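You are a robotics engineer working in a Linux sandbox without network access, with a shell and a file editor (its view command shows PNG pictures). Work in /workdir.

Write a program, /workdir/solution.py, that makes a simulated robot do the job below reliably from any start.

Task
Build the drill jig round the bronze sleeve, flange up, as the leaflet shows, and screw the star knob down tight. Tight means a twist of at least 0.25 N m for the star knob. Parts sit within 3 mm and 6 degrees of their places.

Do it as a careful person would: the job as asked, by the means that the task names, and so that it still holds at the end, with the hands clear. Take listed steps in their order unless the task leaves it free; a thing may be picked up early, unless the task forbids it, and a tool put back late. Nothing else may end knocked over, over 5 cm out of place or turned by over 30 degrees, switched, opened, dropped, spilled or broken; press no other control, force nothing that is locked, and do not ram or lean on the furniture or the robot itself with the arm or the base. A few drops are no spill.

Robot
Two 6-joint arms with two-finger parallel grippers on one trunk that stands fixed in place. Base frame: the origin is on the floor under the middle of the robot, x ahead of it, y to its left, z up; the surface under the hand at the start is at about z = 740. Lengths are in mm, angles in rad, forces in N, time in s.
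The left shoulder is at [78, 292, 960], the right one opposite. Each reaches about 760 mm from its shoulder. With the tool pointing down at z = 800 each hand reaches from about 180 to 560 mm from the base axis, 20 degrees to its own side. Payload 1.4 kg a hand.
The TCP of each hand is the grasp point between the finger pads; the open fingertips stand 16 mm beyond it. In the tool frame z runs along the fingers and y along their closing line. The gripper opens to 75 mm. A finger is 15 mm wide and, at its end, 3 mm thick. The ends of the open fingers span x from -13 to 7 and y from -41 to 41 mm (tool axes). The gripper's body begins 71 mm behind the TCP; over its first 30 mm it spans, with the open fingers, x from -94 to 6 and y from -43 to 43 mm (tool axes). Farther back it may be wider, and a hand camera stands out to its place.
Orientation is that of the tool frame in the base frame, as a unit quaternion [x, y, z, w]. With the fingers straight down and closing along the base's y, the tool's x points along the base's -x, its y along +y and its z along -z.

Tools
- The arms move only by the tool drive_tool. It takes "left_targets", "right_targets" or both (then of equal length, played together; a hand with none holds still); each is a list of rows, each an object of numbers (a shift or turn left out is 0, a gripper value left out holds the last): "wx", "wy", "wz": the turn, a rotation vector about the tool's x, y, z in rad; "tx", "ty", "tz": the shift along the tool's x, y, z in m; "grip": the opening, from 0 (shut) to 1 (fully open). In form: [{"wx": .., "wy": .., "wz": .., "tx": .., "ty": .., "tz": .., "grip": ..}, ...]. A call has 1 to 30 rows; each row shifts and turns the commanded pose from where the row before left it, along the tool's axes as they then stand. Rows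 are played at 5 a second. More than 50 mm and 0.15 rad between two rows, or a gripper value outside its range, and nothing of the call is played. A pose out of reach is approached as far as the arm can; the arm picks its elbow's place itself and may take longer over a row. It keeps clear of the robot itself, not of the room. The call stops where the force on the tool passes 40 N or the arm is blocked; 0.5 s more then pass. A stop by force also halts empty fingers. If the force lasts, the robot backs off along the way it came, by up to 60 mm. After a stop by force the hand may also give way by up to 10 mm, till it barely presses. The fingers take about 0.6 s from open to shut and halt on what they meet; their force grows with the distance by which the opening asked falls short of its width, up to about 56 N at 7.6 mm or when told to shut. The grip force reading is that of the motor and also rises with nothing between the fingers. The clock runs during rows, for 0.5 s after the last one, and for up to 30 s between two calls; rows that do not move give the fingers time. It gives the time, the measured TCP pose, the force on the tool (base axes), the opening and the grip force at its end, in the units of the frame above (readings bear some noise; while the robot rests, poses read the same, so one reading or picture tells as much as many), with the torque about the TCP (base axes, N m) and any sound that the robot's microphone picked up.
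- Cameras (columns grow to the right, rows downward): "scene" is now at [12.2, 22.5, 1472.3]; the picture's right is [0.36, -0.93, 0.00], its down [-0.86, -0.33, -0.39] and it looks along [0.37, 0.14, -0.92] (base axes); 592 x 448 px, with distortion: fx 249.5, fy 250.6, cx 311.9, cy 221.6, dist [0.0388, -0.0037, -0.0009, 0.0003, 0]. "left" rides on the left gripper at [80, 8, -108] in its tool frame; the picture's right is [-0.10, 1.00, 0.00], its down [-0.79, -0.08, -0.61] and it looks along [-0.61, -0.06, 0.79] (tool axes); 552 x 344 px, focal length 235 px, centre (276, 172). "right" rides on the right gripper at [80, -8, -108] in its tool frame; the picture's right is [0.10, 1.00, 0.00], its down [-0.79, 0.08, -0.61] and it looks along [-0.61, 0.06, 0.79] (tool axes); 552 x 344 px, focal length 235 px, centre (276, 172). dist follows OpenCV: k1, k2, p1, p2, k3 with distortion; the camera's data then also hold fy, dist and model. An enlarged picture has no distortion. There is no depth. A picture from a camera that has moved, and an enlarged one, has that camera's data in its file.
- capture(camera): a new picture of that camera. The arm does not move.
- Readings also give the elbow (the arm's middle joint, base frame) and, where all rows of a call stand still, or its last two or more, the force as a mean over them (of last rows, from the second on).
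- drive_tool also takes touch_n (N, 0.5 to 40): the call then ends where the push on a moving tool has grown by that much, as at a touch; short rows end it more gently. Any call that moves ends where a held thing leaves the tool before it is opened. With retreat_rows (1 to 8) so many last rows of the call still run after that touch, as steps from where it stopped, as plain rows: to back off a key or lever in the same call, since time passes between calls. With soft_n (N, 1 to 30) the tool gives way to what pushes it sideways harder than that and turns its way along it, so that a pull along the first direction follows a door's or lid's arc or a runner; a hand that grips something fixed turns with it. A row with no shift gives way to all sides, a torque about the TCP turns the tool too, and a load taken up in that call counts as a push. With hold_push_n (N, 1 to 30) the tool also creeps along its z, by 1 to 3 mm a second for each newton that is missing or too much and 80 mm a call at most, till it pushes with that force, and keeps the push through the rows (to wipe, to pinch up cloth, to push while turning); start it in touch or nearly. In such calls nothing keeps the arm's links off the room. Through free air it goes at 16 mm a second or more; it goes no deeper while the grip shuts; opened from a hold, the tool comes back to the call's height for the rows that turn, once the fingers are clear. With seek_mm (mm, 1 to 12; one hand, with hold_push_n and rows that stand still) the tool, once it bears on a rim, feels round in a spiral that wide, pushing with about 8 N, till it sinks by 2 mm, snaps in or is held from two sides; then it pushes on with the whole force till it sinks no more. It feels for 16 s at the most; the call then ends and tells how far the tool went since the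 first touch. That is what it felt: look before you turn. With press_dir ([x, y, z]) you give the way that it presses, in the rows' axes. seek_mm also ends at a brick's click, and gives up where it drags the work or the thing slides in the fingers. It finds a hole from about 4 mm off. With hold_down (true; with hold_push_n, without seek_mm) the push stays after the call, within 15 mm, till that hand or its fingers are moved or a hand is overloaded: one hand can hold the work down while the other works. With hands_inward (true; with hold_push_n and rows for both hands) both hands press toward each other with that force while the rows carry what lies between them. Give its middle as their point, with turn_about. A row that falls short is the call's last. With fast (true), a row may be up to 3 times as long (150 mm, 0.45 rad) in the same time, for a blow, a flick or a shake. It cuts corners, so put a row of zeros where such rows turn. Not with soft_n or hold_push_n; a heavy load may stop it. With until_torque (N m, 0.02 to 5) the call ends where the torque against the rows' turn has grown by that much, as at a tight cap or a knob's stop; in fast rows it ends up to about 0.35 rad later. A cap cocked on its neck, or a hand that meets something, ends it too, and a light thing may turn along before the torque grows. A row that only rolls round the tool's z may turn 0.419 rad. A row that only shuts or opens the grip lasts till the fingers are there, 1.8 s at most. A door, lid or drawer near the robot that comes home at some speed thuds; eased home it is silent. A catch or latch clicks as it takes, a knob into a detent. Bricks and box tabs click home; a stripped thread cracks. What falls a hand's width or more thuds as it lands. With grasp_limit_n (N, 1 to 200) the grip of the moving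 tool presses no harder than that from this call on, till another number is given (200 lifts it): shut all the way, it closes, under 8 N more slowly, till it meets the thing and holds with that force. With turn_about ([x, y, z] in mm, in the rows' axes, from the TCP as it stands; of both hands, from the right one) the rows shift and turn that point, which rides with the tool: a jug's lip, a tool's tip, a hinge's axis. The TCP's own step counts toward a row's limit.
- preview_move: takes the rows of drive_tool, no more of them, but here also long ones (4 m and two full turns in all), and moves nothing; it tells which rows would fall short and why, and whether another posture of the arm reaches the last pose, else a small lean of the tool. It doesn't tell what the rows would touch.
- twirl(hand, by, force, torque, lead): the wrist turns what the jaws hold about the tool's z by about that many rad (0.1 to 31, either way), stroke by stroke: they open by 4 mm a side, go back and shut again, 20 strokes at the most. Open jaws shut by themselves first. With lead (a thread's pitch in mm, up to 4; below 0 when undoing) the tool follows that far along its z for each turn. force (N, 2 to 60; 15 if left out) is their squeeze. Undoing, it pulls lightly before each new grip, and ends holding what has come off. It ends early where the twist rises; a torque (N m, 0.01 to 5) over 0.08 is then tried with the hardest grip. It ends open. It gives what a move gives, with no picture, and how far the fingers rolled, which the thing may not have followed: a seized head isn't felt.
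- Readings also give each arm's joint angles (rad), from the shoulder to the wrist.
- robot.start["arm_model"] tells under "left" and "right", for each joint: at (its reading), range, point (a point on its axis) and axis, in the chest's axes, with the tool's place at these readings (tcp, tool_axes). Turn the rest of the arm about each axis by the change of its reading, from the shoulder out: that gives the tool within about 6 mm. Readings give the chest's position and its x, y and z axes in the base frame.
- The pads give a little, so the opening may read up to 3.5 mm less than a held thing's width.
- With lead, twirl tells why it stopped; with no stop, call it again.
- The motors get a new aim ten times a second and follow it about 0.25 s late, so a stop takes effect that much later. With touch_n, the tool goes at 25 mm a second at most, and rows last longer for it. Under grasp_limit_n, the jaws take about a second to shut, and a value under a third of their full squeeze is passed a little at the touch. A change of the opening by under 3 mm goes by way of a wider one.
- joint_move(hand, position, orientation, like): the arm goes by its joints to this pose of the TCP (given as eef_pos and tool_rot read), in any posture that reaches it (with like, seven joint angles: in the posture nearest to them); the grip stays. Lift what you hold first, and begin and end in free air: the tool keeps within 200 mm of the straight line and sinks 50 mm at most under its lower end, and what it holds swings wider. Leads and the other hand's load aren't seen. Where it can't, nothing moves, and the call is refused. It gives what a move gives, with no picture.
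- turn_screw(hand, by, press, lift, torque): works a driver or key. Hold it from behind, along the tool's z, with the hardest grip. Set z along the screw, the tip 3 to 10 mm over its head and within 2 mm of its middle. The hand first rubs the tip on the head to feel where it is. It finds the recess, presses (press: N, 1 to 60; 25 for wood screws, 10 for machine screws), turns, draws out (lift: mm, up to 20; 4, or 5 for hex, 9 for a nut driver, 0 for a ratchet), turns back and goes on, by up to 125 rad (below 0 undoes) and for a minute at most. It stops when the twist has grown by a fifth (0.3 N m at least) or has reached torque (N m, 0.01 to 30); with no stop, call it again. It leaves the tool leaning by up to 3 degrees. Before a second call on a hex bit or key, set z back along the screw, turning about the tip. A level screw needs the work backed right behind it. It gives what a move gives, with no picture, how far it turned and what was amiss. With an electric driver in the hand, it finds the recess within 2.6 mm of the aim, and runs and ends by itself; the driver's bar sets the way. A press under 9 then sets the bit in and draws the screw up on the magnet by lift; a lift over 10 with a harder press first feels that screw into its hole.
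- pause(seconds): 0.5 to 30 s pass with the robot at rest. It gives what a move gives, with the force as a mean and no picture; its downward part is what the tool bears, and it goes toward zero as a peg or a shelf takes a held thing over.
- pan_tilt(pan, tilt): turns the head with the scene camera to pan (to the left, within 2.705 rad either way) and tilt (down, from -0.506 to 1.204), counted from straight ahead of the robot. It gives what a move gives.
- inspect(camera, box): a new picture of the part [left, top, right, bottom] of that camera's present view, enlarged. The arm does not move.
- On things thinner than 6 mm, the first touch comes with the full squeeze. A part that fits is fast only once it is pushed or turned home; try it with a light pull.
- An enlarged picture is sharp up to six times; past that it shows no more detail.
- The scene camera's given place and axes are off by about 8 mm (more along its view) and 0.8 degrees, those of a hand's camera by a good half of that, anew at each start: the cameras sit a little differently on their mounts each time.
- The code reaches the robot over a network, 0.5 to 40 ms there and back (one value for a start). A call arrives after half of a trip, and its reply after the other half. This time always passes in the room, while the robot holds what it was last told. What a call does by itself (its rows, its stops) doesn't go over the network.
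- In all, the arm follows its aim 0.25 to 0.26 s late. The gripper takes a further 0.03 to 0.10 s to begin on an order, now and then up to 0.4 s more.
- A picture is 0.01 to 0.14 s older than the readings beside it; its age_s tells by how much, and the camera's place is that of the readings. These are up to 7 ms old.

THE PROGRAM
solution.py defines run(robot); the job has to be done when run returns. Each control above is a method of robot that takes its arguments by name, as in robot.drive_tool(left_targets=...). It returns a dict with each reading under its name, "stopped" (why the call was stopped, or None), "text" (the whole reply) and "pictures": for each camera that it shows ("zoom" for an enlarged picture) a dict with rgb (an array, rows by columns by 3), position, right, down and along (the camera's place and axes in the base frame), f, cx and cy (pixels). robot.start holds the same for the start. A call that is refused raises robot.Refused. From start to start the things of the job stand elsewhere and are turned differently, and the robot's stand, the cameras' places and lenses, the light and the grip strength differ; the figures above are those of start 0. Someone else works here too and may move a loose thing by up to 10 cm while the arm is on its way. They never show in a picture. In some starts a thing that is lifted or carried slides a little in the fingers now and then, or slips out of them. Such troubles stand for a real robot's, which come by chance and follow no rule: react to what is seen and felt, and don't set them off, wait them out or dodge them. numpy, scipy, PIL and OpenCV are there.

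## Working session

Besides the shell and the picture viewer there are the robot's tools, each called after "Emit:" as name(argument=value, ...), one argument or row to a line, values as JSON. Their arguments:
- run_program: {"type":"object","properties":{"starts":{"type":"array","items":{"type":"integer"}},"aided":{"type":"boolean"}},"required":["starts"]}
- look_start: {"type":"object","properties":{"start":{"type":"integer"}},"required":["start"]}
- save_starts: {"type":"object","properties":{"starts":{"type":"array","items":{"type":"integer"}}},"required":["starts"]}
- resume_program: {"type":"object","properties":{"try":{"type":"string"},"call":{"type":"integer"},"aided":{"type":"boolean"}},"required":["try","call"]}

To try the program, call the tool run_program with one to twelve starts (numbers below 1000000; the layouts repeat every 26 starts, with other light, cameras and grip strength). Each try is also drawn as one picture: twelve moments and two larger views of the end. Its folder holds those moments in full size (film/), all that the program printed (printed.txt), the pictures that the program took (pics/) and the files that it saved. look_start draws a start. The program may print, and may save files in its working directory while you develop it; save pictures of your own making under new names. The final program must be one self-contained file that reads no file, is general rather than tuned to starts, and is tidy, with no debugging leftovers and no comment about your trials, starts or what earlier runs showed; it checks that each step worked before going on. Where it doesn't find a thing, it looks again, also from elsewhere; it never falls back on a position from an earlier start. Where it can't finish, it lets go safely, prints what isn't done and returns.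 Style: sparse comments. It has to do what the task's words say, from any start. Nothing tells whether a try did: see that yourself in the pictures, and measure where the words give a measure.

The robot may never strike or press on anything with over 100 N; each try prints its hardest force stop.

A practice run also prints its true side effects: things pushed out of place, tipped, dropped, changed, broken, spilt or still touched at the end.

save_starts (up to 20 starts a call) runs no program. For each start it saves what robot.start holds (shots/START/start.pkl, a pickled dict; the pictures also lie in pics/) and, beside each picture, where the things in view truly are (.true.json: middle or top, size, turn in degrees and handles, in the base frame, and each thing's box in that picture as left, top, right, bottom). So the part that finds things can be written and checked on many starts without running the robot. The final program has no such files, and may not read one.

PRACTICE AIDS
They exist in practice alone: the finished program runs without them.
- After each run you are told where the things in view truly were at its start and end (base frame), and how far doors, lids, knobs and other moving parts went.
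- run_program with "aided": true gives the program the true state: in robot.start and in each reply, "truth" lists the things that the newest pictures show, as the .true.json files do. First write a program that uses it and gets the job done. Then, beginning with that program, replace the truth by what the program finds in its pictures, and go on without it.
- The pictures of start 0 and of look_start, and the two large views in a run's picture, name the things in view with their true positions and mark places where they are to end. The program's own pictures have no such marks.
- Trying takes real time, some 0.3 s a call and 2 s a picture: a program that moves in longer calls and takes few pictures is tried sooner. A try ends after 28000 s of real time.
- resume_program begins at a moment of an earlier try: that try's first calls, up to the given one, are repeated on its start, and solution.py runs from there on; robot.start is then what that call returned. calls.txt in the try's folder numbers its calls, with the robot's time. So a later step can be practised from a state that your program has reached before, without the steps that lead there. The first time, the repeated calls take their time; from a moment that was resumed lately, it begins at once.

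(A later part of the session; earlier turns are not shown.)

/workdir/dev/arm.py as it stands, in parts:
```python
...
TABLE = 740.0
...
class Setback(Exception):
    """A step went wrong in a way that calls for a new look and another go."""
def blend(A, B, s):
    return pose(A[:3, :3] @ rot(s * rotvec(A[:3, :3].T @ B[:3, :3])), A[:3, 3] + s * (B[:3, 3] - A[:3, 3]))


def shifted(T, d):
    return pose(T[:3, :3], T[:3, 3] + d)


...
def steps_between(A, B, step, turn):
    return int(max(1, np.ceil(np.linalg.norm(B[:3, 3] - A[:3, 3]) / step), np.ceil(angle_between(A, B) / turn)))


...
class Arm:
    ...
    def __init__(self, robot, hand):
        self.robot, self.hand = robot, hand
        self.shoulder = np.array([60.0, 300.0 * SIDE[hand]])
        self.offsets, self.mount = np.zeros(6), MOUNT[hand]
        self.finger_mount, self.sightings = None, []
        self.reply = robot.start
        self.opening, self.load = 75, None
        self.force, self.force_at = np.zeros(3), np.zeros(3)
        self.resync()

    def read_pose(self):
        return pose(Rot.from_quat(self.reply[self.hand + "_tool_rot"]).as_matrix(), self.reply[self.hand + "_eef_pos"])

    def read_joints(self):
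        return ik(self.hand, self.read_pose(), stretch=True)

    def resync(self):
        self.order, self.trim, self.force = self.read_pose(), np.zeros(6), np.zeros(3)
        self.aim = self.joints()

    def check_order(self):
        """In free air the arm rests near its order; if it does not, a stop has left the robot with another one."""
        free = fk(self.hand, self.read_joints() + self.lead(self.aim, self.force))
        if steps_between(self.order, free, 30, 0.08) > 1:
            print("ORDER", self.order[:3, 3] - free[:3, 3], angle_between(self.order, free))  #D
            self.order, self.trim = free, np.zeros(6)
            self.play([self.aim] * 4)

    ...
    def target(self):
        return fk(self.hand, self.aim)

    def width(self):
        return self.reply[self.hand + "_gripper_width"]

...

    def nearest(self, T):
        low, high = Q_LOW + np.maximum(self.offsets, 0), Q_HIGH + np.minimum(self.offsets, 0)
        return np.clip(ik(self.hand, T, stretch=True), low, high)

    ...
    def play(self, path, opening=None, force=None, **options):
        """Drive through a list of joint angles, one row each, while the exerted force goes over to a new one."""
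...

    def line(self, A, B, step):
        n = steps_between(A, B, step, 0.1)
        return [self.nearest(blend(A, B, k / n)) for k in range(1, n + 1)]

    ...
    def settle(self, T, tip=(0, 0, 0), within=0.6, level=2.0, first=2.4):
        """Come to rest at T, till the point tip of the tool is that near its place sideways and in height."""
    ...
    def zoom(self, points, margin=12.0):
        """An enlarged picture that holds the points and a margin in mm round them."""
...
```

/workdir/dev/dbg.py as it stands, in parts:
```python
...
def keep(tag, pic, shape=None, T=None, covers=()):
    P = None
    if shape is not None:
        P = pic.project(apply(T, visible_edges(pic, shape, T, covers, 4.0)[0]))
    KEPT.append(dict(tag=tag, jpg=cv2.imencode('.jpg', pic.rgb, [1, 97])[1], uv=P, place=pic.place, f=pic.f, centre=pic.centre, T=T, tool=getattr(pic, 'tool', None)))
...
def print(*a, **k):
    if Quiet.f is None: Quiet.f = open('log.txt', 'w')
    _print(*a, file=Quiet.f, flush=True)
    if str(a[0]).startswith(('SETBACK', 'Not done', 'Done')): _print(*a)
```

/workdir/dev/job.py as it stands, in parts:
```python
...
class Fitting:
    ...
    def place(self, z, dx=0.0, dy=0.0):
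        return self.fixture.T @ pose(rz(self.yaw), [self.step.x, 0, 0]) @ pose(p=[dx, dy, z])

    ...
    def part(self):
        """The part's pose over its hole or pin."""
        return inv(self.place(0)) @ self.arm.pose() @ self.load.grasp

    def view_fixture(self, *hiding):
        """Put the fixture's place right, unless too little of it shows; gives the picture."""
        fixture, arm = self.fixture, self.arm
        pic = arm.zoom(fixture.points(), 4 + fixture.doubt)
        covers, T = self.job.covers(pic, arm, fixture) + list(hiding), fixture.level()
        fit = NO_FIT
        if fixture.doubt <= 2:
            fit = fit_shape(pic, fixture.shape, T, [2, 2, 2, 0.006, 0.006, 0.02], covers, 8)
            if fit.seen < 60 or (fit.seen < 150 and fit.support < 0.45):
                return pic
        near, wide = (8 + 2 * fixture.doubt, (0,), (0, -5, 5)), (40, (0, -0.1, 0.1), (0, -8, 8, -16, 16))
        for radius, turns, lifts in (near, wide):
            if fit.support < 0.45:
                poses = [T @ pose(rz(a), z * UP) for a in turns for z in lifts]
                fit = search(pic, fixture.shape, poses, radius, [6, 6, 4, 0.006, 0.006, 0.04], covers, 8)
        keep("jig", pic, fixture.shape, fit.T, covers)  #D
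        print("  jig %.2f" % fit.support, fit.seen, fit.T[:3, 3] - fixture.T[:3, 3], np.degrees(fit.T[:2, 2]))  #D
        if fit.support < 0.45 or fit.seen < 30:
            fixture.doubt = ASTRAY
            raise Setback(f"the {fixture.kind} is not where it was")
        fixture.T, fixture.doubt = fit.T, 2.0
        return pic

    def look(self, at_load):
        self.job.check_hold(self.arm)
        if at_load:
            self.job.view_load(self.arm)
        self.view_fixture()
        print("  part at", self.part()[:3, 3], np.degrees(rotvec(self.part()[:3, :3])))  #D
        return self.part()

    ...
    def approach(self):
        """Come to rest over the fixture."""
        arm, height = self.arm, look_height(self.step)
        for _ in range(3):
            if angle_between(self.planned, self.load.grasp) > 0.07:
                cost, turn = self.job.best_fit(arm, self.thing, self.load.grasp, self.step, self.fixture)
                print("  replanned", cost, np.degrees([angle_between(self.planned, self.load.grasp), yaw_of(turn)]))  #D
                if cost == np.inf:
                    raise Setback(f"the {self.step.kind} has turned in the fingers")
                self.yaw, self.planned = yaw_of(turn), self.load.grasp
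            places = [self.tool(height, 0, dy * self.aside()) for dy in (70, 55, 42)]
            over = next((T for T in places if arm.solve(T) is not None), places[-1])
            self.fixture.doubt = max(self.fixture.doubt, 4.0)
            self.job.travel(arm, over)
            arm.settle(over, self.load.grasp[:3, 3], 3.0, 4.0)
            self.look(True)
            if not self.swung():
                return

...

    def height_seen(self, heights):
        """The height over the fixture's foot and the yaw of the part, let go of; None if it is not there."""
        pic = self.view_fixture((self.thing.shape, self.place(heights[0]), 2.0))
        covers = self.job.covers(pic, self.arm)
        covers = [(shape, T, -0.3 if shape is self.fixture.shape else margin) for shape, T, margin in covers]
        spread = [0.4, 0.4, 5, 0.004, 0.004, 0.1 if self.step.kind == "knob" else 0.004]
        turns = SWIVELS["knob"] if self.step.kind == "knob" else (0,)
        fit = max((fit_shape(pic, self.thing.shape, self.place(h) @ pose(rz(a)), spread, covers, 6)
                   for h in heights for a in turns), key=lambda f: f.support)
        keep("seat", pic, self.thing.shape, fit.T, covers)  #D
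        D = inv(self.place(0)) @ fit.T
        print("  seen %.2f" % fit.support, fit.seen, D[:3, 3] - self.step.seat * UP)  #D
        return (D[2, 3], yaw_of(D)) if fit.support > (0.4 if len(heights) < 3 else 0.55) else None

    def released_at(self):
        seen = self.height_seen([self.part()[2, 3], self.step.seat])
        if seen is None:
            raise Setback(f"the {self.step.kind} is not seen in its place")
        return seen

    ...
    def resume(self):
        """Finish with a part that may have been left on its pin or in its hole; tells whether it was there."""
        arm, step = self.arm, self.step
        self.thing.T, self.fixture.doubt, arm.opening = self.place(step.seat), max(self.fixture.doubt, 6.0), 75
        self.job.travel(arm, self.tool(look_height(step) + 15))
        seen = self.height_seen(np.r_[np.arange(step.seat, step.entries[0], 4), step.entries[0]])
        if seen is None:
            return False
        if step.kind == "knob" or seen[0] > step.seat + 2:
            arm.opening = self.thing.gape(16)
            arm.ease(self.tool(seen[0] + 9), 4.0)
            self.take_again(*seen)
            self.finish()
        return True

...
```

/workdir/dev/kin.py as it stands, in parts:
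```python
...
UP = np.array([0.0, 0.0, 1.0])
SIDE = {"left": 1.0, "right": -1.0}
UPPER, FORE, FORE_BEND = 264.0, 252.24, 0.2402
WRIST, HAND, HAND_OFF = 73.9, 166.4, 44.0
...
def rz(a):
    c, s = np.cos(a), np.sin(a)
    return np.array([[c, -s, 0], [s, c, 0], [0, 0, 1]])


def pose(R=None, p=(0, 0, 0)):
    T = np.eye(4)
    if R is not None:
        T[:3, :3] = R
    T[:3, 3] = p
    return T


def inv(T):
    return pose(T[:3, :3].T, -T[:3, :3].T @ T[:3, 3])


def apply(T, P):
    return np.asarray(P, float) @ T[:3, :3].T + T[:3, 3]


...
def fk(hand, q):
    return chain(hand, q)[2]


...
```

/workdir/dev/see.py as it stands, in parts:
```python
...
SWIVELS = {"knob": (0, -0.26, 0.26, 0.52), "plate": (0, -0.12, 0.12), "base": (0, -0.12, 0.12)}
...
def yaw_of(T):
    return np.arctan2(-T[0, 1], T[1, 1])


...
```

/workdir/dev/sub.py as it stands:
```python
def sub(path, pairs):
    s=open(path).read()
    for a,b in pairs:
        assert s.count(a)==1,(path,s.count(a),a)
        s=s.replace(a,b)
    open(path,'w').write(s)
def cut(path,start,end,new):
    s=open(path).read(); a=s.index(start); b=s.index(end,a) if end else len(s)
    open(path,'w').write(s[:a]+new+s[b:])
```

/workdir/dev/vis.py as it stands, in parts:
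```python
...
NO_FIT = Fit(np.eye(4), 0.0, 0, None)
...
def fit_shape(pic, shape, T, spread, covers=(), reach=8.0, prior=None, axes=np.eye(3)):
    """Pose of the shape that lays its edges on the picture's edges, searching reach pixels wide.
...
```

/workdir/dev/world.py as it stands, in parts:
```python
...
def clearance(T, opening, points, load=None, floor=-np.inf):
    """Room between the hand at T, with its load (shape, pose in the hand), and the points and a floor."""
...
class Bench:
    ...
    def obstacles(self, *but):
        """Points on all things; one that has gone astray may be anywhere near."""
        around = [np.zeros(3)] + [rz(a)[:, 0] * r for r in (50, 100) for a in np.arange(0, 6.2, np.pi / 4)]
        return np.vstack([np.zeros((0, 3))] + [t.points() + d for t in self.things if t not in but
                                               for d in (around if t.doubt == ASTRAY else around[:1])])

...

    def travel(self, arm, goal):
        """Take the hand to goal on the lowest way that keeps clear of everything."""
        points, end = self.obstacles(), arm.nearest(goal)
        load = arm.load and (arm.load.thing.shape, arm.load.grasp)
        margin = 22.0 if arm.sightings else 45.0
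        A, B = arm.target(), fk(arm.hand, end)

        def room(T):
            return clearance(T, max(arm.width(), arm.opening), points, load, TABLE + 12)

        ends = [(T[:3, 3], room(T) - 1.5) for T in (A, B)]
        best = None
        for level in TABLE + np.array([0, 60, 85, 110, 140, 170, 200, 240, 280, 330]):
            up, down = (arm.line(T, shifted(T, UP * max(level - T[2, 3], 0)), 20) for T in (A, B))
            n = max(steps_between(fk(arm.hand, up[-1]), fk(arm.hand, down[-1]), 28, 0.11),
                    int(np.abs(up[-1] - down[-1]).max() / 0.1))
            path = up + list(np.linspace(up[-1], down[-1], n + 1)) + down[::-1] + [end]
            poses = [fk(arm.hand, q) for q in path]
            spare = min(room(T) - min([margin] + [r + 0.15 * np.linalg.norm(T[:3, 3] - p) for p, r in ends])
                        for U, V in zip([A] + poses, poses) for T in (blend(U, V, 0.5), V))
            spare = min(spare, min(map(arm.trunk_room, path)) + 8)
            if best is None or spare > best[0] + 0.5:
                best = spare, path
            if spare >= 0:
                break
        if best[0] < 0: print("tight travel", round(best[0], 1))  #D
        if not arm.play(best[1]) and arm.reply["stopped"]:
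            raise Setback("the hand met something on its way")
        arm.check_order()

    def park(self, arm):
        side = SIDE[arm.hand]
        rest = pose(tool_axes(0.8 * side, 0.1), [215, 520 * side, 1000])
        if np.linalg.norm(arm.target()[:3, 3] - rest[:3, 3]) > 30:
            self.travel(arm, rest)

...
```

```bash
cd /workdir/dev && cat parts.py && grep -n "stretch\|, True)" kin.py arm.py see.py world.py plan.py job.py vis.py dbg.py
```

```text
# ---- The parts, the leaflet's steps and the hand ----

PILLAR_X, BUSH_X, STUD_TOP, HOLDER_X = 56.0, 22.2, 148.0, (-84, -28, 28, 84)


def box(x, y, z):
    return np.array([(a, b, c) for a in x for b in y for c in z], float)


def clipped(length, width, cut):
    a, b = length / 2, width / 2
    half = [(a, cut - b), (a, b - cut), (a - cut, b), (cut - a, b)]
    return np.array(half + [(-x, -y) for x, y in half], float)


def drum(r, z0, z1, bevel, bore, mouth, shape=None):
    """A bored cylinder with bevelled rims."""
    s = (shape or Shape(z1)).tube(r, z0 + bevel, z1 - bevel, bore=bore)
    s.circle(r, z0 + bevel).circle(r, z1 - bevel).circle(r - bevel, z1, 0.5).circle(r - bevel, z0, 0.5)
    s.circle(bore + mouth, z1, 0.7).circle(bore, z1 - mouth)
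    return s.circle(bore + mouth, z0, 0.7).circle(bore, z0 + mouth)


def base_shape():
    s, rim = Shape(120), clipped(160, 90, 12)
    s.slab(rim, 0, 19.4, [((x, 0), 6.7) for x in (-PILLAR_X, PILLAR_X)]).outline(rim, 19.4).outline(rim, 0.8, 0.5)
    for x in (-PILLAR_X, PILLAR_X):
        s.circle(6.2, 19, 1, (x, 0)).circle(7.2, 20, 0.5, (x, 0))
    s.tube(9.6, 20, 87.5).circle(9.6, 20, 0.5).circle(9.6, 87.5).circle(6.5, 91, 0.5)
    return s.tube(5, 87.5, STUD_TOP - 1.2).circle(5, STUD_TOP - 1.2).circle(3.8, STUD_TOP)


def sleeve_shape():
    s = Shape(62).tube(16.8, 0.2, 49, bore=9.7).circle(16.8, 0.2).circle(11, 0, 0.7).circle(9.7, 1.3)
    return drum(29, 49, 62, 1, 9.7, 1.3, s)


def pillar_shape():
    s = Shape(101).tube(10.5, 13.6, 86.4).circle(10.5, 13.6).circle(10.5, 86.4)
    s.tube(6, 1.5, 13.6).circle(6, 1.5).circle(4.5, 0).circle(6, 13, 0.5)
    return s.tube(6, 86.4, 99.5).circle(6, 99.5).circle(4.5, 101).circle(6, 87.5, 0.5)


def plate_shape():
    holes = [((0, 0), 5.4)] + [((k * x, 0), r) for k in (1, -1) for x, r in ((PILLAR_X, 6.3), (BUSH_X, 5.2))]
    s, rim = Shape(12), clipped(144, 50, 8)
    s.slab(rim, 0.6, 11.4, holes).outline(rim, 11.4).outline(rim, 0.6)
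    for xy, r in holes:
        s.circle(r, 10.7, 1, xy).circle(r + 1.3, 12, 0.5, xy).circle(r, 1.3, 1, xy)
    return s


def bush_shape():
    s = Shape(24).tube(5.2, 0.2, 11).circle(5.2, 0.2).circle(2.5, 0, 0.5)
    return drum(8.5, 11, 24, 0.6, 2.5, 1.5, s)


def knob_shape():
    a = np.linspace(0, 2 * np.pi, 60, endpoint=False)
    star = (21 + 2 * np.cos(6 * a))[:, None] * np.c_[np.cos(a), np.sin(a)]
    s = Shape(26).outline(star, 25).outline(star, 13.1).tube(11.8, 0, 13.1, bore=5.3).circle(11.8, 0.5)
    s.circle(5.3, 25.5).circle(5.3, 0.5).tube(19, 13.1, 25, 0, bore=5.3)
    for lobe in star[::10]:
        s.tube(6, 13.1, 25, 0, xy=lobe * 16.8 / 23)
    return s


def holder_shape():
    rim = clipped(212, 50, 3.7)
    s = Shape(20).slab(rim, 0, 18.5).outline(rim, 18.5).outline(rim, 1.5, 0.5)
    for x in HOLDER_X:
        s.circle(6.5, 20, 1, (x, 0))
    return s


def leaflet_shape():
    face = np.array([[0, -210, 0], [0, 210, 0], [142, 210, 261], [142, -210, 261]], float)
    s = Shape(120).hull(np.vstack([face + [0.5, 0, 0], box([200], (-210, 210), [0])]))
    s.lines = [(a, b, 1.0) for a, b in zip(face, np.roll(face, -1, 0))]
    s.skin = np.array([(k * 14.2, y, k * 26.1) for k in np.arange(0, 10.1, 0.5) for y in range(-210, 211, 14)])
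    return s


SHAPES = {"base": base_shape(), "ring": drum(21, 0, 12, 0.6, 10.2, 1.0), "sleeve": sleeve_shape(),
          "pillar": pillar_shape(), "plate": plate_shape(), "bush": bush_shape(),
          "collar": drum(12, 0, 26, 0.6, 5.3, 1.2), "knob": knob_shape(), "holder": holder_shape(),
          "leaflet": leaflet_shape()}
STUD = Shape().tube(9.6, 20, 90).tube(5, 90, STUD_TOP)
# Per kind: width between the fingers, height of the fingertips over its foot, turn after which it looks the same.
GRIPS = {"base": (19, 68, 0), "ring": (42, 2.5, 0), "sleeve": (58, 47, 0), "pillar": (21, 62, 0),
         "plate": (50, 2.5, np.pi), "bush": (16, 13, 0), "collar": (24, 11, 0), "knob": (41, 11, np.pi / 3)}
WEIGHTS = {"base": 22.0, "ring": 1.0, "sleeve": 5.1, "pillar": 2.3,
           "plate": 2.2, "bush": 0.2, "collar": 0.7, "knob": 0.3}

# The leaflet's steps: kind, place on the base (x, height of its foot), heights where it has to find a hole or pin.
Step = namedtuple("Step", "kind x seat entries")
STEPS = [Step("ring", 0, 20, (STUD_TOP, 90)), Step("sleeve", 0, 32, (STUD_TOP, 90)),
         Step("pillar", PILLAR_X, 6, (20,)), Step("pillar", -PILLAR_X, 6, (20,)),
         Step("plate", 0, 94, (STUD_TOP, 107)), Step("bush", BUSH_X, 95, (106,)), Step("bush", -BUSH_X, 95, (106,)),
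         Step("collar", 0, 106, (STUD_TOP,)), Step("knob", 0, 132, (STUD_TOP,))]


@lru_cache(maxsize=None)
def built(count):
    """The jig's shape after that many steps."""
    s = Shape(120).add(SHAPES["base"], (0, 0, 0))
    for step in STEPS[:count]:
        s.add(SHAPES[step.kind], (step.x, 0, step.seat)).steps.append(step)
    return s


def look_height(step):
    """The height of a part's foot at which it and the fingers are clear of the jig wherever exactly that stands."""
    return max(step.entries[0] + 20, STUD_TOP + 15 - GRIPS[step.kind][1])


# A finger's outline as its camera sees it, for a shut gripper.
FINGER = np.array([[7.5, 21.3, -48], [7.1, 7.6, -14.6], [7.1, 2.6, 13], [6.4, 0, 13], [-3.7, 0, 13],
                   [-16.8, 0.1, -1.5], [-54.8, 2.8, -43]])


@lru_cache(maxsize=None)
def hand_shape(width, whole=True):
    """The fingers opened to that many mm, in the tool frame; if whole, with body, camera and wrist."""
    s = Shape()
    knuckle = box((-29, 7.1), (0, 7.6), [-14.6])
    for side in (1, -1):
        def placed(P):
            return (P + [0, width / 2, 0]) * [1, side, 1]
        s.hull(placed(np.vstack([box((-3.7, 7.1), (0, 2.8), [15 if whole else 13]), knuckle])))
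        s.hull(placed(np.vstack([knuckle, box((-60, 7.5), (0, 21.3), [-48])])))
        s.hull(placed(np.vstack([box((-60, 7.5), (0, 21.3), [-48]), box((-92, 7.5), (0, 24), (-57, -70))])))
        s.lines += [(a, b, 1.0) for a, b in zip(placed(FINGER), placed(FINGER[1:]))]
    if not whole:
        return s
    s.hull(box((-94, 7), (-45, 45), (-68, -101))).hull(box((-78, -10), (-36, 36), (-101, -270)))
    s.hull(box((-17, 80), (-14, 14), (-134, -117)))
    return s.hull(box((-13, 13), (-22, 22), (-14, 17)) @ ry(-0.66).T + [88, 0, -122])
kin.py:98:def ik(hand, T, stretch=False):
kin.py:99:    """Joint angles for a pose; out of reach, None or with stretch those of the arm stretched toward it."""
kin.py:110:    if abs(c) > 1 and not stretch:
kin.py:112:    c = np.clip(c, -1, 0.998 if stretch else 1)
arm.py:56:        return ik(self.hand, self.read_pose(), stretch=True)
arm.py:97:        return np.clip(ik(self.hand, T, stretch=True), low, high)
plan.py:83:        stretch = 5 * max(0, 1.0 - elbow) + 20 * max(0, 0.62 - elbow)
plan.py:84:        return stretch + 6 * max(0, 0.12 - play) + 0.15 * np.abs(joints[:, 5]).max() ** 2
plan.py:158:        rim = np.array([cv2.pointPolygonTest(self.table, tuple(p), True) for p in grid]) - radius
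plan.py:265:            rim = min(cv2.pointPolygonTest(self.table, (p[0], p[1]), True) for p in thing.points()[::5] + shift)
plan.py:302:                rim = min(cv2.pointPolygonTest(self.table, (p[0], p[1]), True) for p in corners + shift)
job.py:482:        order = fk(arm.hand, ik(arm.hand, arm.order, True) - arm.trim)
dbg.py:19:    e = a.read_joints() - ik(a.hand, a.order, True)
dbg.py:21:    if np.abs(e).max() > 0.25 and not a.reply['stopped']: print('TRACE', a.reply['clock'], head[:400], 'order', ik(a.hand, a.order, True), 'read', a.read_joints(), a.reply[a.hand + '_joint angles'])
```

```bash
cd /workdir/dev && mkdir -p bak034 && cp kin.py vis.py parts.py arm.py see.py world.py plan.py job.py dbg.py bak034/ && cat > fix36.py <<'EOF'
from sub import sub, cut
sub('kin.py', [
 ('UPPER, FORE, FORE_BEND = 264.0, 252.24, 0.2402', 'UPPER, FORE, FORE_BEND, STRETCHED = 264.0, 252.24, 0.2402, 0.3035'),
 ('def ik(hand, T, stretch=False):\n    """Joint angles for a pose; out of reach, None or with stretch those of the arm stretched toward it."""',
  'def ik(hand, T, elbow=None):\n    """Joint angles for a pose, None if out of reach; given a least elbow angle, the arm stretches toward the pose."""'),
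 ('    if abs(c) > 1 and not stretch:', '    if abs(c) > 1 and elbow is None:'),
 ('    c = np.clip(c, -1, 0.998 if stretch else 1)', '    c = np.clip(c, -1, 1 if elbow is None else np.cos(elbow - FORE_BEND))'),
])
sub('arm.py', [
 ('ik(self.hand, self.read_pose(), stretch=True)', 'ik(self.hand, self.read_pose(), STRETCHED)'),
 ('    def nearest(self, T):', '    def nearest(self, T, elbow=STRETCHED):'),
 ('ik(self.hand, T, stretch=True), low', 'ik(self.hand, T, elbow), low'),
 ('    def line(self, A, B, step):', '    def line(self, A, B, step, elbow=STRETCHED):'),
 ('[self.nearest(blend(A, B, k / n)) for k in range(1, n + 1)]', '[self.nearest(blend(A, B, k / n), elbow) for k in range(1, n + 1)]'),
 ('''  #D
                self.resync()
                if self.load and''', '''  #D
                if not self.reply["stopped"]:
                    self.reply = self.robot.pause(seconds=1)
                self.resync()
                if self.load and'''),
])
sub('dbg.py', [('e = a.read_joints() - ik(a.hand, a.order, True)', 'e = a.read_joints() - ik(a.hand, a.order, STRETCHED)'),
               ("'order', ik(a.hand, a.order, True)", "'order', ik(a.hand, a.order, STRETCHED)")])
cut('world.py', '    def travel(self, arm, goal):', '    def park(self, arm):', '''    def route(self, arm, end):
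        """The lowest way to those joint angles that keeps clear of everything."""
        points, load = self.obstacles(), arm.load and (arm.load.thing.shape, arm.load.grasp)
        margin = 22.0 if arm.sightings else 45.0
        A, B = arm.target(), fk(arm.hand, end)

        def room(T):
            return clearance(T, max(arm.width(), arm.opening), points, load, TABLE + 12)

        ends = [(T[:3, 3], room(T) - 1.5) for T in (A, B)]
        best = None
        for level in TABLE + np.array([0, 60, 85, 110, 140, 170, 200, 240, 280, 330]):
            up, down = (arm.line(T, shifted(T, UP * max(level - T[2, 3], 0)), 20, np.clip(q[2], STRETCHED, 0.8))
                        for T, q in ((A, arm.aim), (B, end)))
            n = max(steps_between(fk(arm.hand, up[-1]), fk(arm.hand, down[-1]), 28, 0.11),
                    int(np.abs(up[-1] - down[-1]).max() / 0.1))
            path = up + list(np.linspace(up[-1], down[-1], n + 1)) + down[::-1] + [end]
            poses = [fk(arm.hand, q) for q in path]
            spare = min(room(T) - min([margin] + [r + 0.15 * np.linalg.norm(T[:3, 3] - p) for p, r in ends])
                        for U, V in zip([A] + poses, poses) for T in (blend(U, V, 0.5), V))
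            spare = min(spare, min(map(arm.trunk_room, path)) + 8)
            if best is None or spare > best[0] + 0.5:
                best = spare, path
            if spare >= 0:
                break
        if best[0] < 0: print("tight travel", round(best[0], 1))  #D
        return best[1]

    def travel(self, arm, goal):
        end = arm.nearest(goal)
        for _ in range(3):
            arrived = arm.play(self.route(arm, end))
            if not arrived and arm.reply["stopped"]:
                raise Setback("the hand met something on its way")
            if arrived or steps_between(arm.pose(), fk(arm.hand, end), 25, 0.15) == 1:
                break
        arm.check_order()

''')
sub('job.py', [
 ('ik(arm.hand, arm.order, True)', 'ik(arm.hand, arm.order, STRETCHED)'),
 ('''        pic = arm.zoom(fixture.points(), 4 + fixture.doubt)
''', '''        pic = arm.zoom(np.vstack([fixture.points()] + [apply(T, s.skin) for s, T, _ in hiding]), 4 + fixture.doubt)
'''),
 ('''            arm.settle(over, self.load.grasp[:3, 3], 3.0, 4.0)
            self.look(True)
''', '''            arm.settle(over, self.load.grasp[:3, 3], 3.0, 4.0)
            arm.check_order()
            self.look(True)
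'''),
 ('seen = self.height_seen([self.part()[2, 3], self.step.seat])', 'seen = self.height_seen(self.part()[2, 3], self.step.seat)'),
 ('seen = self.height_seen(np.r_[np.arange(step.seat, step.entries[0], 4), step.entries[0]])', 'seen = self.height_seen()'),
])
cut('job.py', '    def height_seen(self, heights):', '    def released_at(self):', '''    def height_seen(self, *likely):
        """The height over the fixture's foot and the yaw of the part, let go of; None if it is not there."""
        step, shape = self.step, self.thing.shape
        pic = self.view_fixture((shape, self.place(max(likely, default=step.seat)), 2.0))
        covers = self.job.covers(pic, self.arm)
        covers = [(s, T, -0.3 if s is self.fixture.shape else margin) for s, T, margin in covers]
        spread = [0.4, 0.4, 5, 0.004, 0.004, 0.1 if step.kind == "knob" else 0.004]
        turns = SWIVELS["knob"] if step.kind == "knob" else (0,)
        for heights, needed in ((likely, 0.4), (np.arange(step.seat, step.entries[0] + 3, 3), 0.55)):
            fit = max((fit_shape(pic, shape, self.place(h) @ pose(rz(a)), spread, covers, 6)
                       for h in heights for a in turns), key=lambda f: f.support, default=NO_FIT)
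            D = inv(self.place(0)) @ fit.T
            keep("seat", pic, shape, fit.T, covers) if len(heights) else None  #D
            print("  seen %.2f" % fit.support, fit.seen, D[:3, 3] - step.seat * UP, len(heights))  #D
            if fit.support > needed:
                return D[2, 3], yaw_of(D)
        return None

''')
EOF
python3 fix36.py && grep -n "NO_FIT" vis.py | head -3 && ./final.sh && ./build.sh $(cat files.txt) && sed -n 108,135p arm.py
```

```text
9:NO_FIT = Fit(np.eye(4), 0.0, 0, None)
unused def run
lines 2231 long []
        forces = np.linspace(self.force, self.force if force is None else force, max(len(path) - 3, 2))
        self.force = forces[-1]
        orders = []
        for k, q in enumerate(path):
            last = orders[-1] if orders else self.order
            lead = self.lead(q, forces[min(k, len(forces) - 1)])
            goal = fk(self.hand, np.clip(q - self.offsets + self.trim + lead, Q_LOW, Q_HIGH))
            n = steps_between(last, goal, 48, 0.145)
            orders += [blend(last, goal, k / n) for k in range(1, n + 1)]
        for first in range(0, len(orders), 30):
            rows = []
            for T in orders[first:first + 30]:
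                D = inv(self.order) @ T
                values = np.r_[rotvec(D[:3, :3]), D[:3, 3] / 1000, self.opening / 75]
                rows.append(dict(zip(("wx", "wy", "wz", "tx", "ty", "tz", "grip"), map(float, values))))
                self.order = T
            self.reply = self.robot.drive_tool(**{self.hand + "_targets": rows}, **options)
            trace(self)  #D
            if self.reply["stopped"] or "out of reach" in self.reply["text"]:
                print("STOP", self.reply["clock"], self.reply["stopped"], [l for l in self.reply["text"].split("\n") if "reach" in l])  #D
                if not self.reply["stopped"]:
                    self.reply = self.robot.pause(seconds=1)
                self.resync()
                if self.load and "left the tool" in self.reply["text"]:
                    raise Setback(f"the {self.load.thing.kind} slipped out")
                return False
        self.aim = path[-1]
        return True
```

Emit:
run_program(
  starts=[270,271,272,273,274,275,276,277,278,279,280,281],
)

```text
start 270: the program ran to its end; ended at 1732 s after 738 calls; force stops 0; side effects: none; picture: runs/037_start270/film.png
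truly, at the start (base frame, mm): jig base middle [487.0, 265.0, 814.0], turned -11.0 degrees; rest ring middle [515.0, 391.0, 746.0], turned 15.0 degrees; bronze sleeve middle [266.0, 165.0, 771.0], turned 116.0 degrees; guide pillar middle [463.0, -87.0, 796.0], turned -89.0 degrees; drill bush middle [557.0, -290.0, 752.0], turned -56.0 degrees; guide pillar middle [464.0, -143.0, 796.0], turned -89.0 degrees; drill bush middle [354.0, -186.0, 752.0], turned 136.0 degrees; bush plate middle [498.0, 82.0, 746.0], turned -159.0 degrees; clamping collar middle [342.0, -79.0, 753.0], turned 169.0 degrees; star knob middle [615.0, -196.0, 753.0], turned -131.0 degrees; pillar holder middle [464.0, -171.0, 750.0], turned -89.0 degrees; leaflet middle [705.0, 110.0, 873.0], turned -91.0 degrees
truly, at the end (base frame, mm): jig base middle [391.0, 246.0, 814.0], turned -9.0 degrees; rest ring middle [392.0, 246.0, 766.0], turned 33.0 degrees; bronze sleeve middle [392.0, 246.0, 803.0], turned 134.0 degrees; guide pillar middle [336.0, 255.0, 796.0], turned -40.0 degrees; drill bush middle [413.0, 242.0, 847.0], turned 11.0 degrees; guide pillar middle [447.0, 237.0, 796.0], turned 36.0 degrees; drill bush middle [369.0, 250.0, 847.0], turned -175.0 degrees; bush plate middle [391.0, 246.0, 840.0], turned 170.0 degrees; clamping collar middle [391.0, 246.0, 859.0], turned -142.0 degrees; star knob middle [391.0, 246.0, 885.0], turned -52.0 degrees
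Done: the jig is built and the knob is tight.

start 271: the program ran to its end; ended at 1633 s after 735 calls; force stops 0; side effects: none; picture: runs/037_start271/film.png
truly, at the start (base frame, mm): jig base middle [461.0, 186.0, 814.0], turned -35.0 degrees; rest ring middle [332.0, 323.0, 746.0], turned 63.0 degrees; bronze sleeve middle [363.0, 551.0, 771.0], turned -127.0 degrees; guide pillar middle [612.0, 164.0, 796.0], turned -83.0 degrees; drill bush middle [335.0, 51.0, 752.0], turned -117.0 degrees; guide pillar middle [619.0, 109.0, 796.0], turned -83.0 degrees; drill bush middle [538.0, -18.0, 752.0], turned -75.0 degrees; bush plate middle [580.0, 506.0, 746.0], turned 94.0 degrees; clamping collar middle [478.0, 340.0, 753.0], turned 165.0 degrees; star knob middle [422.0, -27.0, 753.0], turned 168.0 degrees
truly, at the end (base frame, mm): jig base middle [461.0, 186.0, 814.0], turned -35.0 degrees; rest ring middle [460.0, 186.0, 766.0], turned -17.0 degrees; bronze sleeve middle [460.0, 186.0, 803.0], turned 167.0 degrees; guide pillar middle [415.0, 218.0, 796.0], turned -49.0 degrees; drill bush middle [442.0, 199.0, 847.0], turned 27.0 degrees; guide pillar middle [506.0, 153.0, 796.0], turned -20.0 degrees; drill bush middle [479.0, 172.0, 847.0], turned -96.0 degrees; bush plate middle [460.0, 186.0, 840.0], turned -36.0 degrees; clamping collar middle [460.0, 186.0, 859.0], turned 129.0 degrees; star knob middle [461.0, 186.0, 885.0], turned -62.0 degrees
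Done: the jig is built and the knob is tight.

start 272: the program did not end by itself; ended at 8 s after 13 calls; force stops 0; side effects: none; picture: runs/037_start272/film.png
truly, at the start (base frame, mm): jig base middle [400.0, 137.0, 814.0], turned -100.0 degrees; rest ring middle [375.0, 294.0, 746.0], turned 46.0 degrees; bronze sleeve middle [464.0, 295.0, 771.0], turned -106.0 degrees; guide pillar middle [546.0, -63.0, 796.0], turned -78.0 degrees; drill bush middle [352.0, -6.0, 752.0], turned 42.0 degrees; guide pillar middle [558.0, -118.0, 796.0], turned -78.0 degrees; drill bush middle [391.0, -36.0, 752.0], turned -122.0 degrees; bush plate middle [576.0, 241.0, 746.0], turned 64.0 degrees; clamping collar middle [610.0, 101.0, 753.0], turned -108.0 degrees; star knob middle [675.0, -148.0, 753.0], turned 87.0 degrees
truly, at the end (base frame, mm): jig base middle [400.0, 137.0, 814.0], turned -100.0 degrees; rest ring middle [375.0, 294.0, 746.0], turned 46.0 degrees; bronze sleeve middle [464.0, 295.0, 771.0], turned -106.0 degrees; guide pillar middle [546.0, -63.0, 796.0], turned -78.0 degrees; drill bush middle [352.0, -6.0, 752.0], turned 42.0 degrees; guide pillar middle [558.0, -118.0, 796.0], turned -78.0 degrees; drill bush middle [391.0, -36.0, 752.0], turned -122.0 degrees; bush plate middle [576.0, 241.0, 746.0], turned 64.0 degrees; clamping collar middle [610.0, 101.0, 753.0], turned -108.0 degrees; star knob middle [675.0, -148.0, 753.0], turned 87.0 degrees

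start 273: the program ran to its end; ended at 1688 s after 725 calls; force stops 0; side effects: none; picture: runs/037_start273/film.png
truly, at the start (base frame, mm): jig base middle [434.0, 209.0, 814.0], turned 10.0 degrees; rest ring middle [464.0, 444.0, 746.0], turned -159.0 degrees; bronze sleeve middle [359.0, 490.0, 771.0], turned -170.0 degrees; guide pillar middle [608.0, 125.0, 796.0], turned -100.0 degrees; drill bush middle [549.0, -180.0, 752.0], turned 108.0 degrees; guide pillar middle [598.0, 69.0, 796.0], turned -100.0 degrees; drill bush middle [394.0, -12.0, 752.0], turned -37.0 degrees; bush plate middle [591.0, 375.0, 746.0], turned -60.0 degrees; clamping collar middle [372.0, 84.0, 753.0], turned 45.0 degrees; star knob middle [437.0, -140.0, 753.0], turned -146.0 degrees
truly, at the end (base frame, mm): jig base middle [434.0, 209.0, 814.0], turned 10.0 degrees; rest ring middle [434.0, 209.0, 766.0], turned -88.0 degrees; bronze sleeve middle [433.0, 209.0, 803.0], turned 141.0 degrees; guide pillar middle [489.0, 219.0, 796.0], turned -154.0 degrees; drill bush middle [411.0, 205.0, 847.0], turned -15.0 degrees; guide pillar middle [378.0, 200.0, 796.0], turned -93.0 degrees; drill bush middle [455.0, 213.0, 847.0], turned -9.0 degrees; bush plate middle [433.0, 209.0, 840.0], turned 10.0 degrees; clamping collar middle [433.0, 209.0, 859.0], turned 86.0 degrees; star knob middle [434.0, 209.0, 885.0], turned -123.0 degrees
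Done: the jig is built and the knob is tight.

start 274: the program ran to its end; ended at 1592 s after 657 calls; force stops 0; side effects: none; picture: runs/037_start274/film.png
truly, at the start (base frame, mm): jig base middle [247.0, 108.0, 814.0], turned -10.0 degrees; rest ring middle [381.0, 297.0, 746.0], turned 134.0 degrees; bronze sleeve middle [251.0, 296.0, 771.0], turned -35.0 degrees; guide pillar middle [458.0, 49.0, 796.0], turned -82.0 degrees; drill bush middle [603.0, -47.0, 752.0], turned -135.0 degrees; guide pillar middle [466.0, -6.0, 796.0], turned -82.0 degrees; drill bush middle [225.0, -13.0, 752.0], turned -3.0 degrees; bush plate middle [478.0, 184.0, 746.0], turned 10.0 degrees; clamping collar middle [563.0, -147.0, 753.0], turned 89.0 degrees; star knob middle [329.0, -1.0, 753.0], turned -67.0 degrees; pillar holder middle [470.0, -34.0, 750.0], turned -82.0 degrees
truly, at the end (base frame, mm): jig base middle [310.0, 105.0, 814.0], turned -10.0 degrees; rest ring middle [311.0, 106.0, 766.0], turned 50.0 degrees; bronze sleeve middle [310.0, 105.0, 803.0], turned -74.0 degrees; guide pillar middle [365.0, 96.0, 796.0], turned 5.0 degrees; drill bush middle [287.0, 109.0, 847.0], turned 6.0 degrees; guide pillar middle [255.0, 115.0, 796.0], turned -115.0 degrees; drill bush middle [332.0, 101.0, 847.0], turned -56.0 degrees; bush plate middle [310.0, 105.0, 840.0], turned -10.0 degrees; clamping collar middle [309.0, 105.0, 859.0], turned 80.0 degrees; star knob middle [310.0, 105.0, 885.0], turned -84.0 degrees
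Done: the jig is built and the knob is tight.

start 275: the program ran to its end; ended at 2037 s after 839 calls; force stops 0; side effects: none; picture: runs/037_start275/film.png
truly, at the start (base frame, mm): jig base middle [379.0, 119.0, 814.0], turned 58.0 degrees; rest ring middle [456.0, -58.0, 746.0], turned 109.0 degrees; bronze sleeve middle [564.0, 67.0, 771.0], turned -68.0 degrees; guide pillar middle [585.0, -39.0, 796.0], turned -110.0 degrees; drill bush middle [666.0, -184.0, 752.0], turned 8.0 degrees; guide pillar middle [566.0, -92.0, 796.0], turned -110.0 degrees; drill bush middle [423.0, -167.0, 752.0], turned 94.0 degrees; bush plate middle [513.0, 253.0, 746.0], turned -79.0 degrees; clamping collar middle [345.0, -89.0, 753.0], turned -7.0 degrees; star knob middle [309.0, -316.0, 753.0], turned 161.0 degrees; pillar holder middle [557.0, -118.0, 750.0], turned -110.0 degrees
truly, at the end (base frame, mm): jig base middle [379.0, 119.0, 814.0], turned 58.0 degrees; rest ring middle [380.0, 118.0, 766.0], turned -88.0 degrees; bronze sleeve middle [379.0, 119.0, 803.0], turned -69.0 degrees; guide pillar middle [409.0, 166.0, 796.0], turned 179.0 degrees; drill bush middle [367.0, 99.0, 847.0], turned 50.0 degrees; guide pillar middle [350.0, 71.0, 796.0], turned -76.0 degrees; drill bush middle [391.0, 138.0, 847.0], turned -63.0 degrees; bush plate middle [379.0, 118.0, 840.0], turned -122.0 degrees; clamping collar middle [380.0, 119.0, 859.0], turned -56.0 degrees; star knob middle [379.0, 119.0, 885.0], turned 170.0 degrees
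SETBACK the bush is not where it was 816.2 
SETBACK the collar slipped out 1303.1 
Done: the jig is built and the knob is tight.

start 276: the program ran to its end; ended at 1747 s after 770 calls; force stops 1, the hardest at 40 N; side effects: none; picture: runs/037_start276/film.png
truly, at the start (base frame, mm): jig base middle [486.0, 239.0, 814.0], turned -169.0 degrees; rest ring middle [379.0, 401.0, 746.0], turned 58.0 degrees; guide pillar middle [468.0, -32.0, 796.0], turned -67.0 degrees; drill bush middle [482.0, 115.0, 752.0], turned 135.0 degrees; guide pillar middle [490.0, -84.0, 796.0], turned -67.0 degrees; drill bush middle [359.0, 18.0, 752.0], turned 63.0 degrees; bush plate middle [623.0, 221.0, 746.0], turned 95.0 degrees; clamping collar middle [485.0, 56.0, 753.0], turned -82.0 degrees; star knob middle [677.0, -74.0, 753.0], turned -83.0 degrees; pillar holder middle [500.0, -110.0, 750.0], turned -67.0 degrees
truly, at the end (base frame, mm): jig base middle [399.0, 208.0, 814.0], turned -165.0 degrees; rest ring middle [399.0, 208.0, 766.0], turned -18.0 degrees; bronze sleeve middle [398.0, 208.0, 803.0], turned -85.0 degrees; guide pillar middle [453.0, 222.0, 796.0], turned 134.0 degrees; drill bush middle [375.0, 202.0, 847.0], turned -16.0 degrees; guide pillar middle [344.0, 193.0, 796.0], turned -46.0 degrees; drill bush middle [420.0, 213.0, 847.0], turned 105.0 degrees; bush plate middle [398.0, 208.0, 840.0], turned 14.0 degrees; clamping collar middle [398.0, 208.0, 859.0], turned -23.0 degrees; star knob middle [399.0, 208.0, 885.0], turned -58.0 degrees
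Done: the jig is built and the knob is tight.

start 277: the program ran to its end; ended at 1628 s after 687 calls; force stops 0; side effects: none; picture: runs/037_start277/film.png
truly, at the start (base frame, mm): jig base middle [319.0, 440.0, 814.0], turned -17.0 degrees; rest ring middle [464.0, 564.0, 746.0], turned 45.0 degrees; bronze sleeve middle [420.0, 136.0, 771.0], turned -81.0 degrees; guide pillar middle [477.0, 46.0, 796.0], turned -81.0 degrees; drill bush middle [319.0, -84.0, 752.0], turned 93.0 degrees; guide pillar middle [486.0, -9.0, 796.0], turned -81.0 degrees; drill bush middle [582.0, 154.0, 752.0], turned -7.0 degrees; bush plate middle [511.0, 357.0, 746.0], turned 77.0 degrees; clamping collar middle [719.0, -30.0, 753.0], turned 73.0 degrees; star knob middle [365.0, -13.0, 753.0], turned 6.0 degrees; pillar holder middle [490.0, -37.0, 750.0], turned -81.0 degrees
truly, at the end (base frame, mm): jig base middle [319.0, 440.0, 814.0], turned -17.0 degrees; rest ring middle [320.0, 440.0, 766.0], turned 133.0 degrees; bronze sleeve middle [319.0, 439.0, 803.0], turned -25.0 degrees; guide pillar middle [266.0, 456.0, 796.0], turned 58.0 degrees; drill bush middle [298.0, 446.0, 847.0], turned -134.0 degrees; guide pillar middle [373.0, 423.0, 796.0], turned -166.0 degrees; drill bush middle [341.0, 432.0, 847.0], turned 128.0 degrees; bush plate middle [319.0, 439.0, 840.0], turned -17.0 degrees; clamping collar middle [319.0, 439.0, 859.0], turned 96.0 degrees; star knob middle [319.0, 440.0, 885.0], turned 105.0 degrees
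SETBACK the collar slipped out 1012.8 
Done: the jig is built and the knob is tight.

start 278: the program ran to its end; ended at 2207 s after 919 calls; force stops 0; side effects: none; picture: runs/037_start278/film.png
truly, at the start (base frame, mm): jig base middle [319.0, 104.0, 814.0], turned -7.0 degrees; rest ring middle [547.0, 213.0, 746.0], turned 31.0 degrees; bronze sleeve middle [313.0, 239.0, 771.0], turned -105.0 degrees; guide pillar middle [490.0, -97.0, 796.0], turned -98.0 degrees; drill bush middle [627.0, -22.0, 752.0], turned -158.0 degrees; guide pillar middle [482.0, -152.0, 796.0], turned -98.0 degrees; drill bush middle [451.0, 81.0, 752.0], turned -58.0 degrees; bush plate middle [533.0, 336.0, 746.0], turned 44.0 degrees; clamping collar middle [337.0, -28.0, 753.0], turned 69.0 degrees; star knob middle [285.0, -122.0, 753.0], turned 7.0 degrees; pillar holder middle [478.0, -180.0, 750.0], turned -98.0 degrees
truly, at the end (base frame, mm): jig base middle [319.0, 104.0, 814.0], turned -7.0 degrees; rest ring middle [320.0, 104.0, 766.0], turned 114.0 degrees; bronze sleeve middle [319.0, 104.0, 803.0], turned -126.0 degrees; guide pillar middle [263.0, 111.0, 796.0], turned -126.0 degrees; guide pillar middle [375.0, 98.0, 796.0], turned 24.0 degrees; drill bush middle [296.0, 107.0, 847.0], turned 100.0 degrees; bush plate middle [318.0, 104.0, 840.0], turned -7.0 degrees; clamping collar middle [319.0, 104.0, 859.0], turned 92.0 degrees; star knob middle [319.0, 104.0, 885.0], turned 160.0 degrees
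SETBACK the pillar has turned in the fingers 531.5 
SETBACK the pillar is not seen in its place 775.2 
SETBACK the pillar is not where it was 813.2 
SETBACK the pillar is not where it was 918.9 
SETBACK the pillar is not where it was 1025.0 
Done: the jig is built and the knob is tight.

start 279: the program ran to its end; ended at 1678 s after 695 calls; force stops 0; side effects: none; picture: runs/037_start279/film.png
truly, at the start (base frame, mm): jig base middle [371.0, 191.0, 814.0], turned 56.0 degrees; rest ring middle [641.0, 59.0, 746.0], turned -164.0 degrees; bronze sleeve middle [355.0, 372.0, 771.0], turned -40.0 degrees; guide pillar middle [524.0, -13.0, 796.0], turned -66.0 degrees; drill bush middle [495.0, -224.0, 752.0], turned 121.0 degrees; guide pillar middle [547.0, -64.0, 796.0], turned -66.0 degrees; drill bush middle [472.0, -315.0, 752.0], turned 93.0 degrees; bush plate middle [531.0, 373.0, 746.0], turned -77.0 degrees; clamping collar middle [419.0, 69.0, 753.0], turned -77.0 degrees; star knob middle [443.0, -92.0, 753.0], turned -109.0 degrees; pillar holder middle [558.0, -90.0, 750.0], turned -66.0 degrees
truly, at the end (base frame, mm): jig base middle [371.0, 191.0, 814.0], turned 56.0 degrees; rest ring middle [371.0, 191.0, 766.0], turned 101.0 degrees; bronze sleeve middle [371.0, 191.0, 803.0], turned -74.0 degrees; guide pillar middle [340.0, 145.0, 796.0], turned 11.0 degrees; drill bush middle [384.0, 210.0, 847.0], turned -157.0 degrees; guide pillar middle [403.0, 238.0, 796.0], turned -154.0 degrees; drill bush middle [359.0, 172.0, 847.0], turned 149.0 degrees; bush plate middle [371.0, 191.0, 840.0], turned 56.0 degrees; clamping collar middle [371.0, 191.0, 859.0], turned -21.0 degrees; star knob middle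 [371.0, 191.0, 885.0], turned 60.0 degrees
Done: the jig is built and the knob is tight.

start 280: the program ran to its end; ended at 1576 s after 684 calls; force stops 0; side effects: none; picture: runs/037_start280/film.png
truly, at the start (base frame, mm): jig base middle [550.0, 346.0, 814.0], turned 80.0 degrees; rest ring middle [291.0, 406.0, 746.0], turned -96.0 degrees; bronze sleeve middle [482.0, 534.0, 771.0], turned 73.0 degrees; guide pillar middle [481.0, -11.0, 796.0], turned -97.0 degrees; drill bush middle [586.0, 8.0, 752.0], turned -36.0 degrees; guide pillar middle [474.0, -66.0, 796.0], turned -97.0 degrees; drill bush middle [403.0, -41.0, 752.0], turned -12.0 degrees; bush plate middle [369.0, 286.0, 746.0], turned -28.0 degrees; clamping collar middle [439.0, 105.0, 753.0], turned -169.0 degrees; star knob middle [545.0, 79.0, 753.0], turned 112.0 degrees; pillar holder middle [470.0, -94.0, 750.0], turned -97.0 degrees
truly, at the end (base frame, mm): jig base middle [417.0, 244.0, 814.0], turned 80.0 degrees; rest ring middle [417.0, 244.0, 766.0], turned 178.0 degrees; bronze sleeve middle [416.0, 244.0, 803.0], turned 32.0 degrees; guide pillar middle [427.0, 299.0, 796.0], turned -115.0 degrees; drill bush middle [412.0, 221.0, 847.0], turned -140.0 degrees; guide pillar middle [406.0, 189.0, 796.0], turned 4.0 degrees; drill bush middle [420.0, 266.0, 847.0], turned 155.0 degrees; bush plate middle [416.0, 244.0, 840.0], turned 79.0 degrees; clamping collar middle [416.0, 243.0, 859.0], turned -120.0 degrees; star knob middle [417.0, 244.0, 885.0], turned -113.0 degrees
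Done: the jig is built and the knob is tight.

start 281: the program ran to its end; ended at 1459 s after 625 calls; force stops 0; side effects: none; picture: runs/037_start281/film.png
truly, at the start (base frame, mm): jig base middle [318.0, -197.0, 814.0], turned 113.0 degrees; rest ring middle [273.0, -59.0, 746.0], turned 20.0 degrees; bronze sleeve middle [437.0, 143.0, 771.0], turned 92.0 degrees; guide pillar middle [479.0, -389.0, 796.0], turned -89.0 degrees; drill bush middle [469.0, -330.0, 752.0], turned -77.0 degrees; guide pillar middle [480.0, -445.0, 796.0], turned -89.0 degrees; drill bush middle [416.0, -234.0, 752.0], turned -81.0 degrees; bush plate middle [510.0, -178.0, 746.0], turned -47.0 degrees; clamping collar middle [594.0, -308.0, 753.0], turned 26.0 degrees; star knob middle [307.0, -548.0, 753.0], turned -170.0 degrees; pillar holder middle [480.0, -473.0, 750.0], turned -89.0 degrees
truly, at the end (base frame, mm): jig base middle [318.0, -198.0, 814.0], turned 112.0 degrees; rest ring middle [318.0, -197.0, 766.0], turned -2.0 degrees; bronze sleeve middle [318.0, -198.0, 803.0], turned 54.0 degrees; guide pillar middle [339.0, -250.0, 796.0], turned -113.0 degrees; drill bush middle [309.0, -177.0, 847.0], turned -55.0 degrees; guide pillar middle [296.0, -146.0, 796.0], turned 68.0 degrees; drill bush middle [326.0, -219.0, 847.0], turned -165.0 degrees; bush plate middle [318.0, -198.0, 840.0], turned -68.0 degrees; clamping collar middle [317.0, -198.0, 859.0], turned 123.0 degrees; star knob middle [318.0, -198.0, 885.0], turned -81.0 degrees; pillar holder middle [480.0, -473.0, 750.0], turned -89.0 degrees
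SETBACK the sleeve is not where it was 205.5 
Done: the jig is built and the knob is tight.
```

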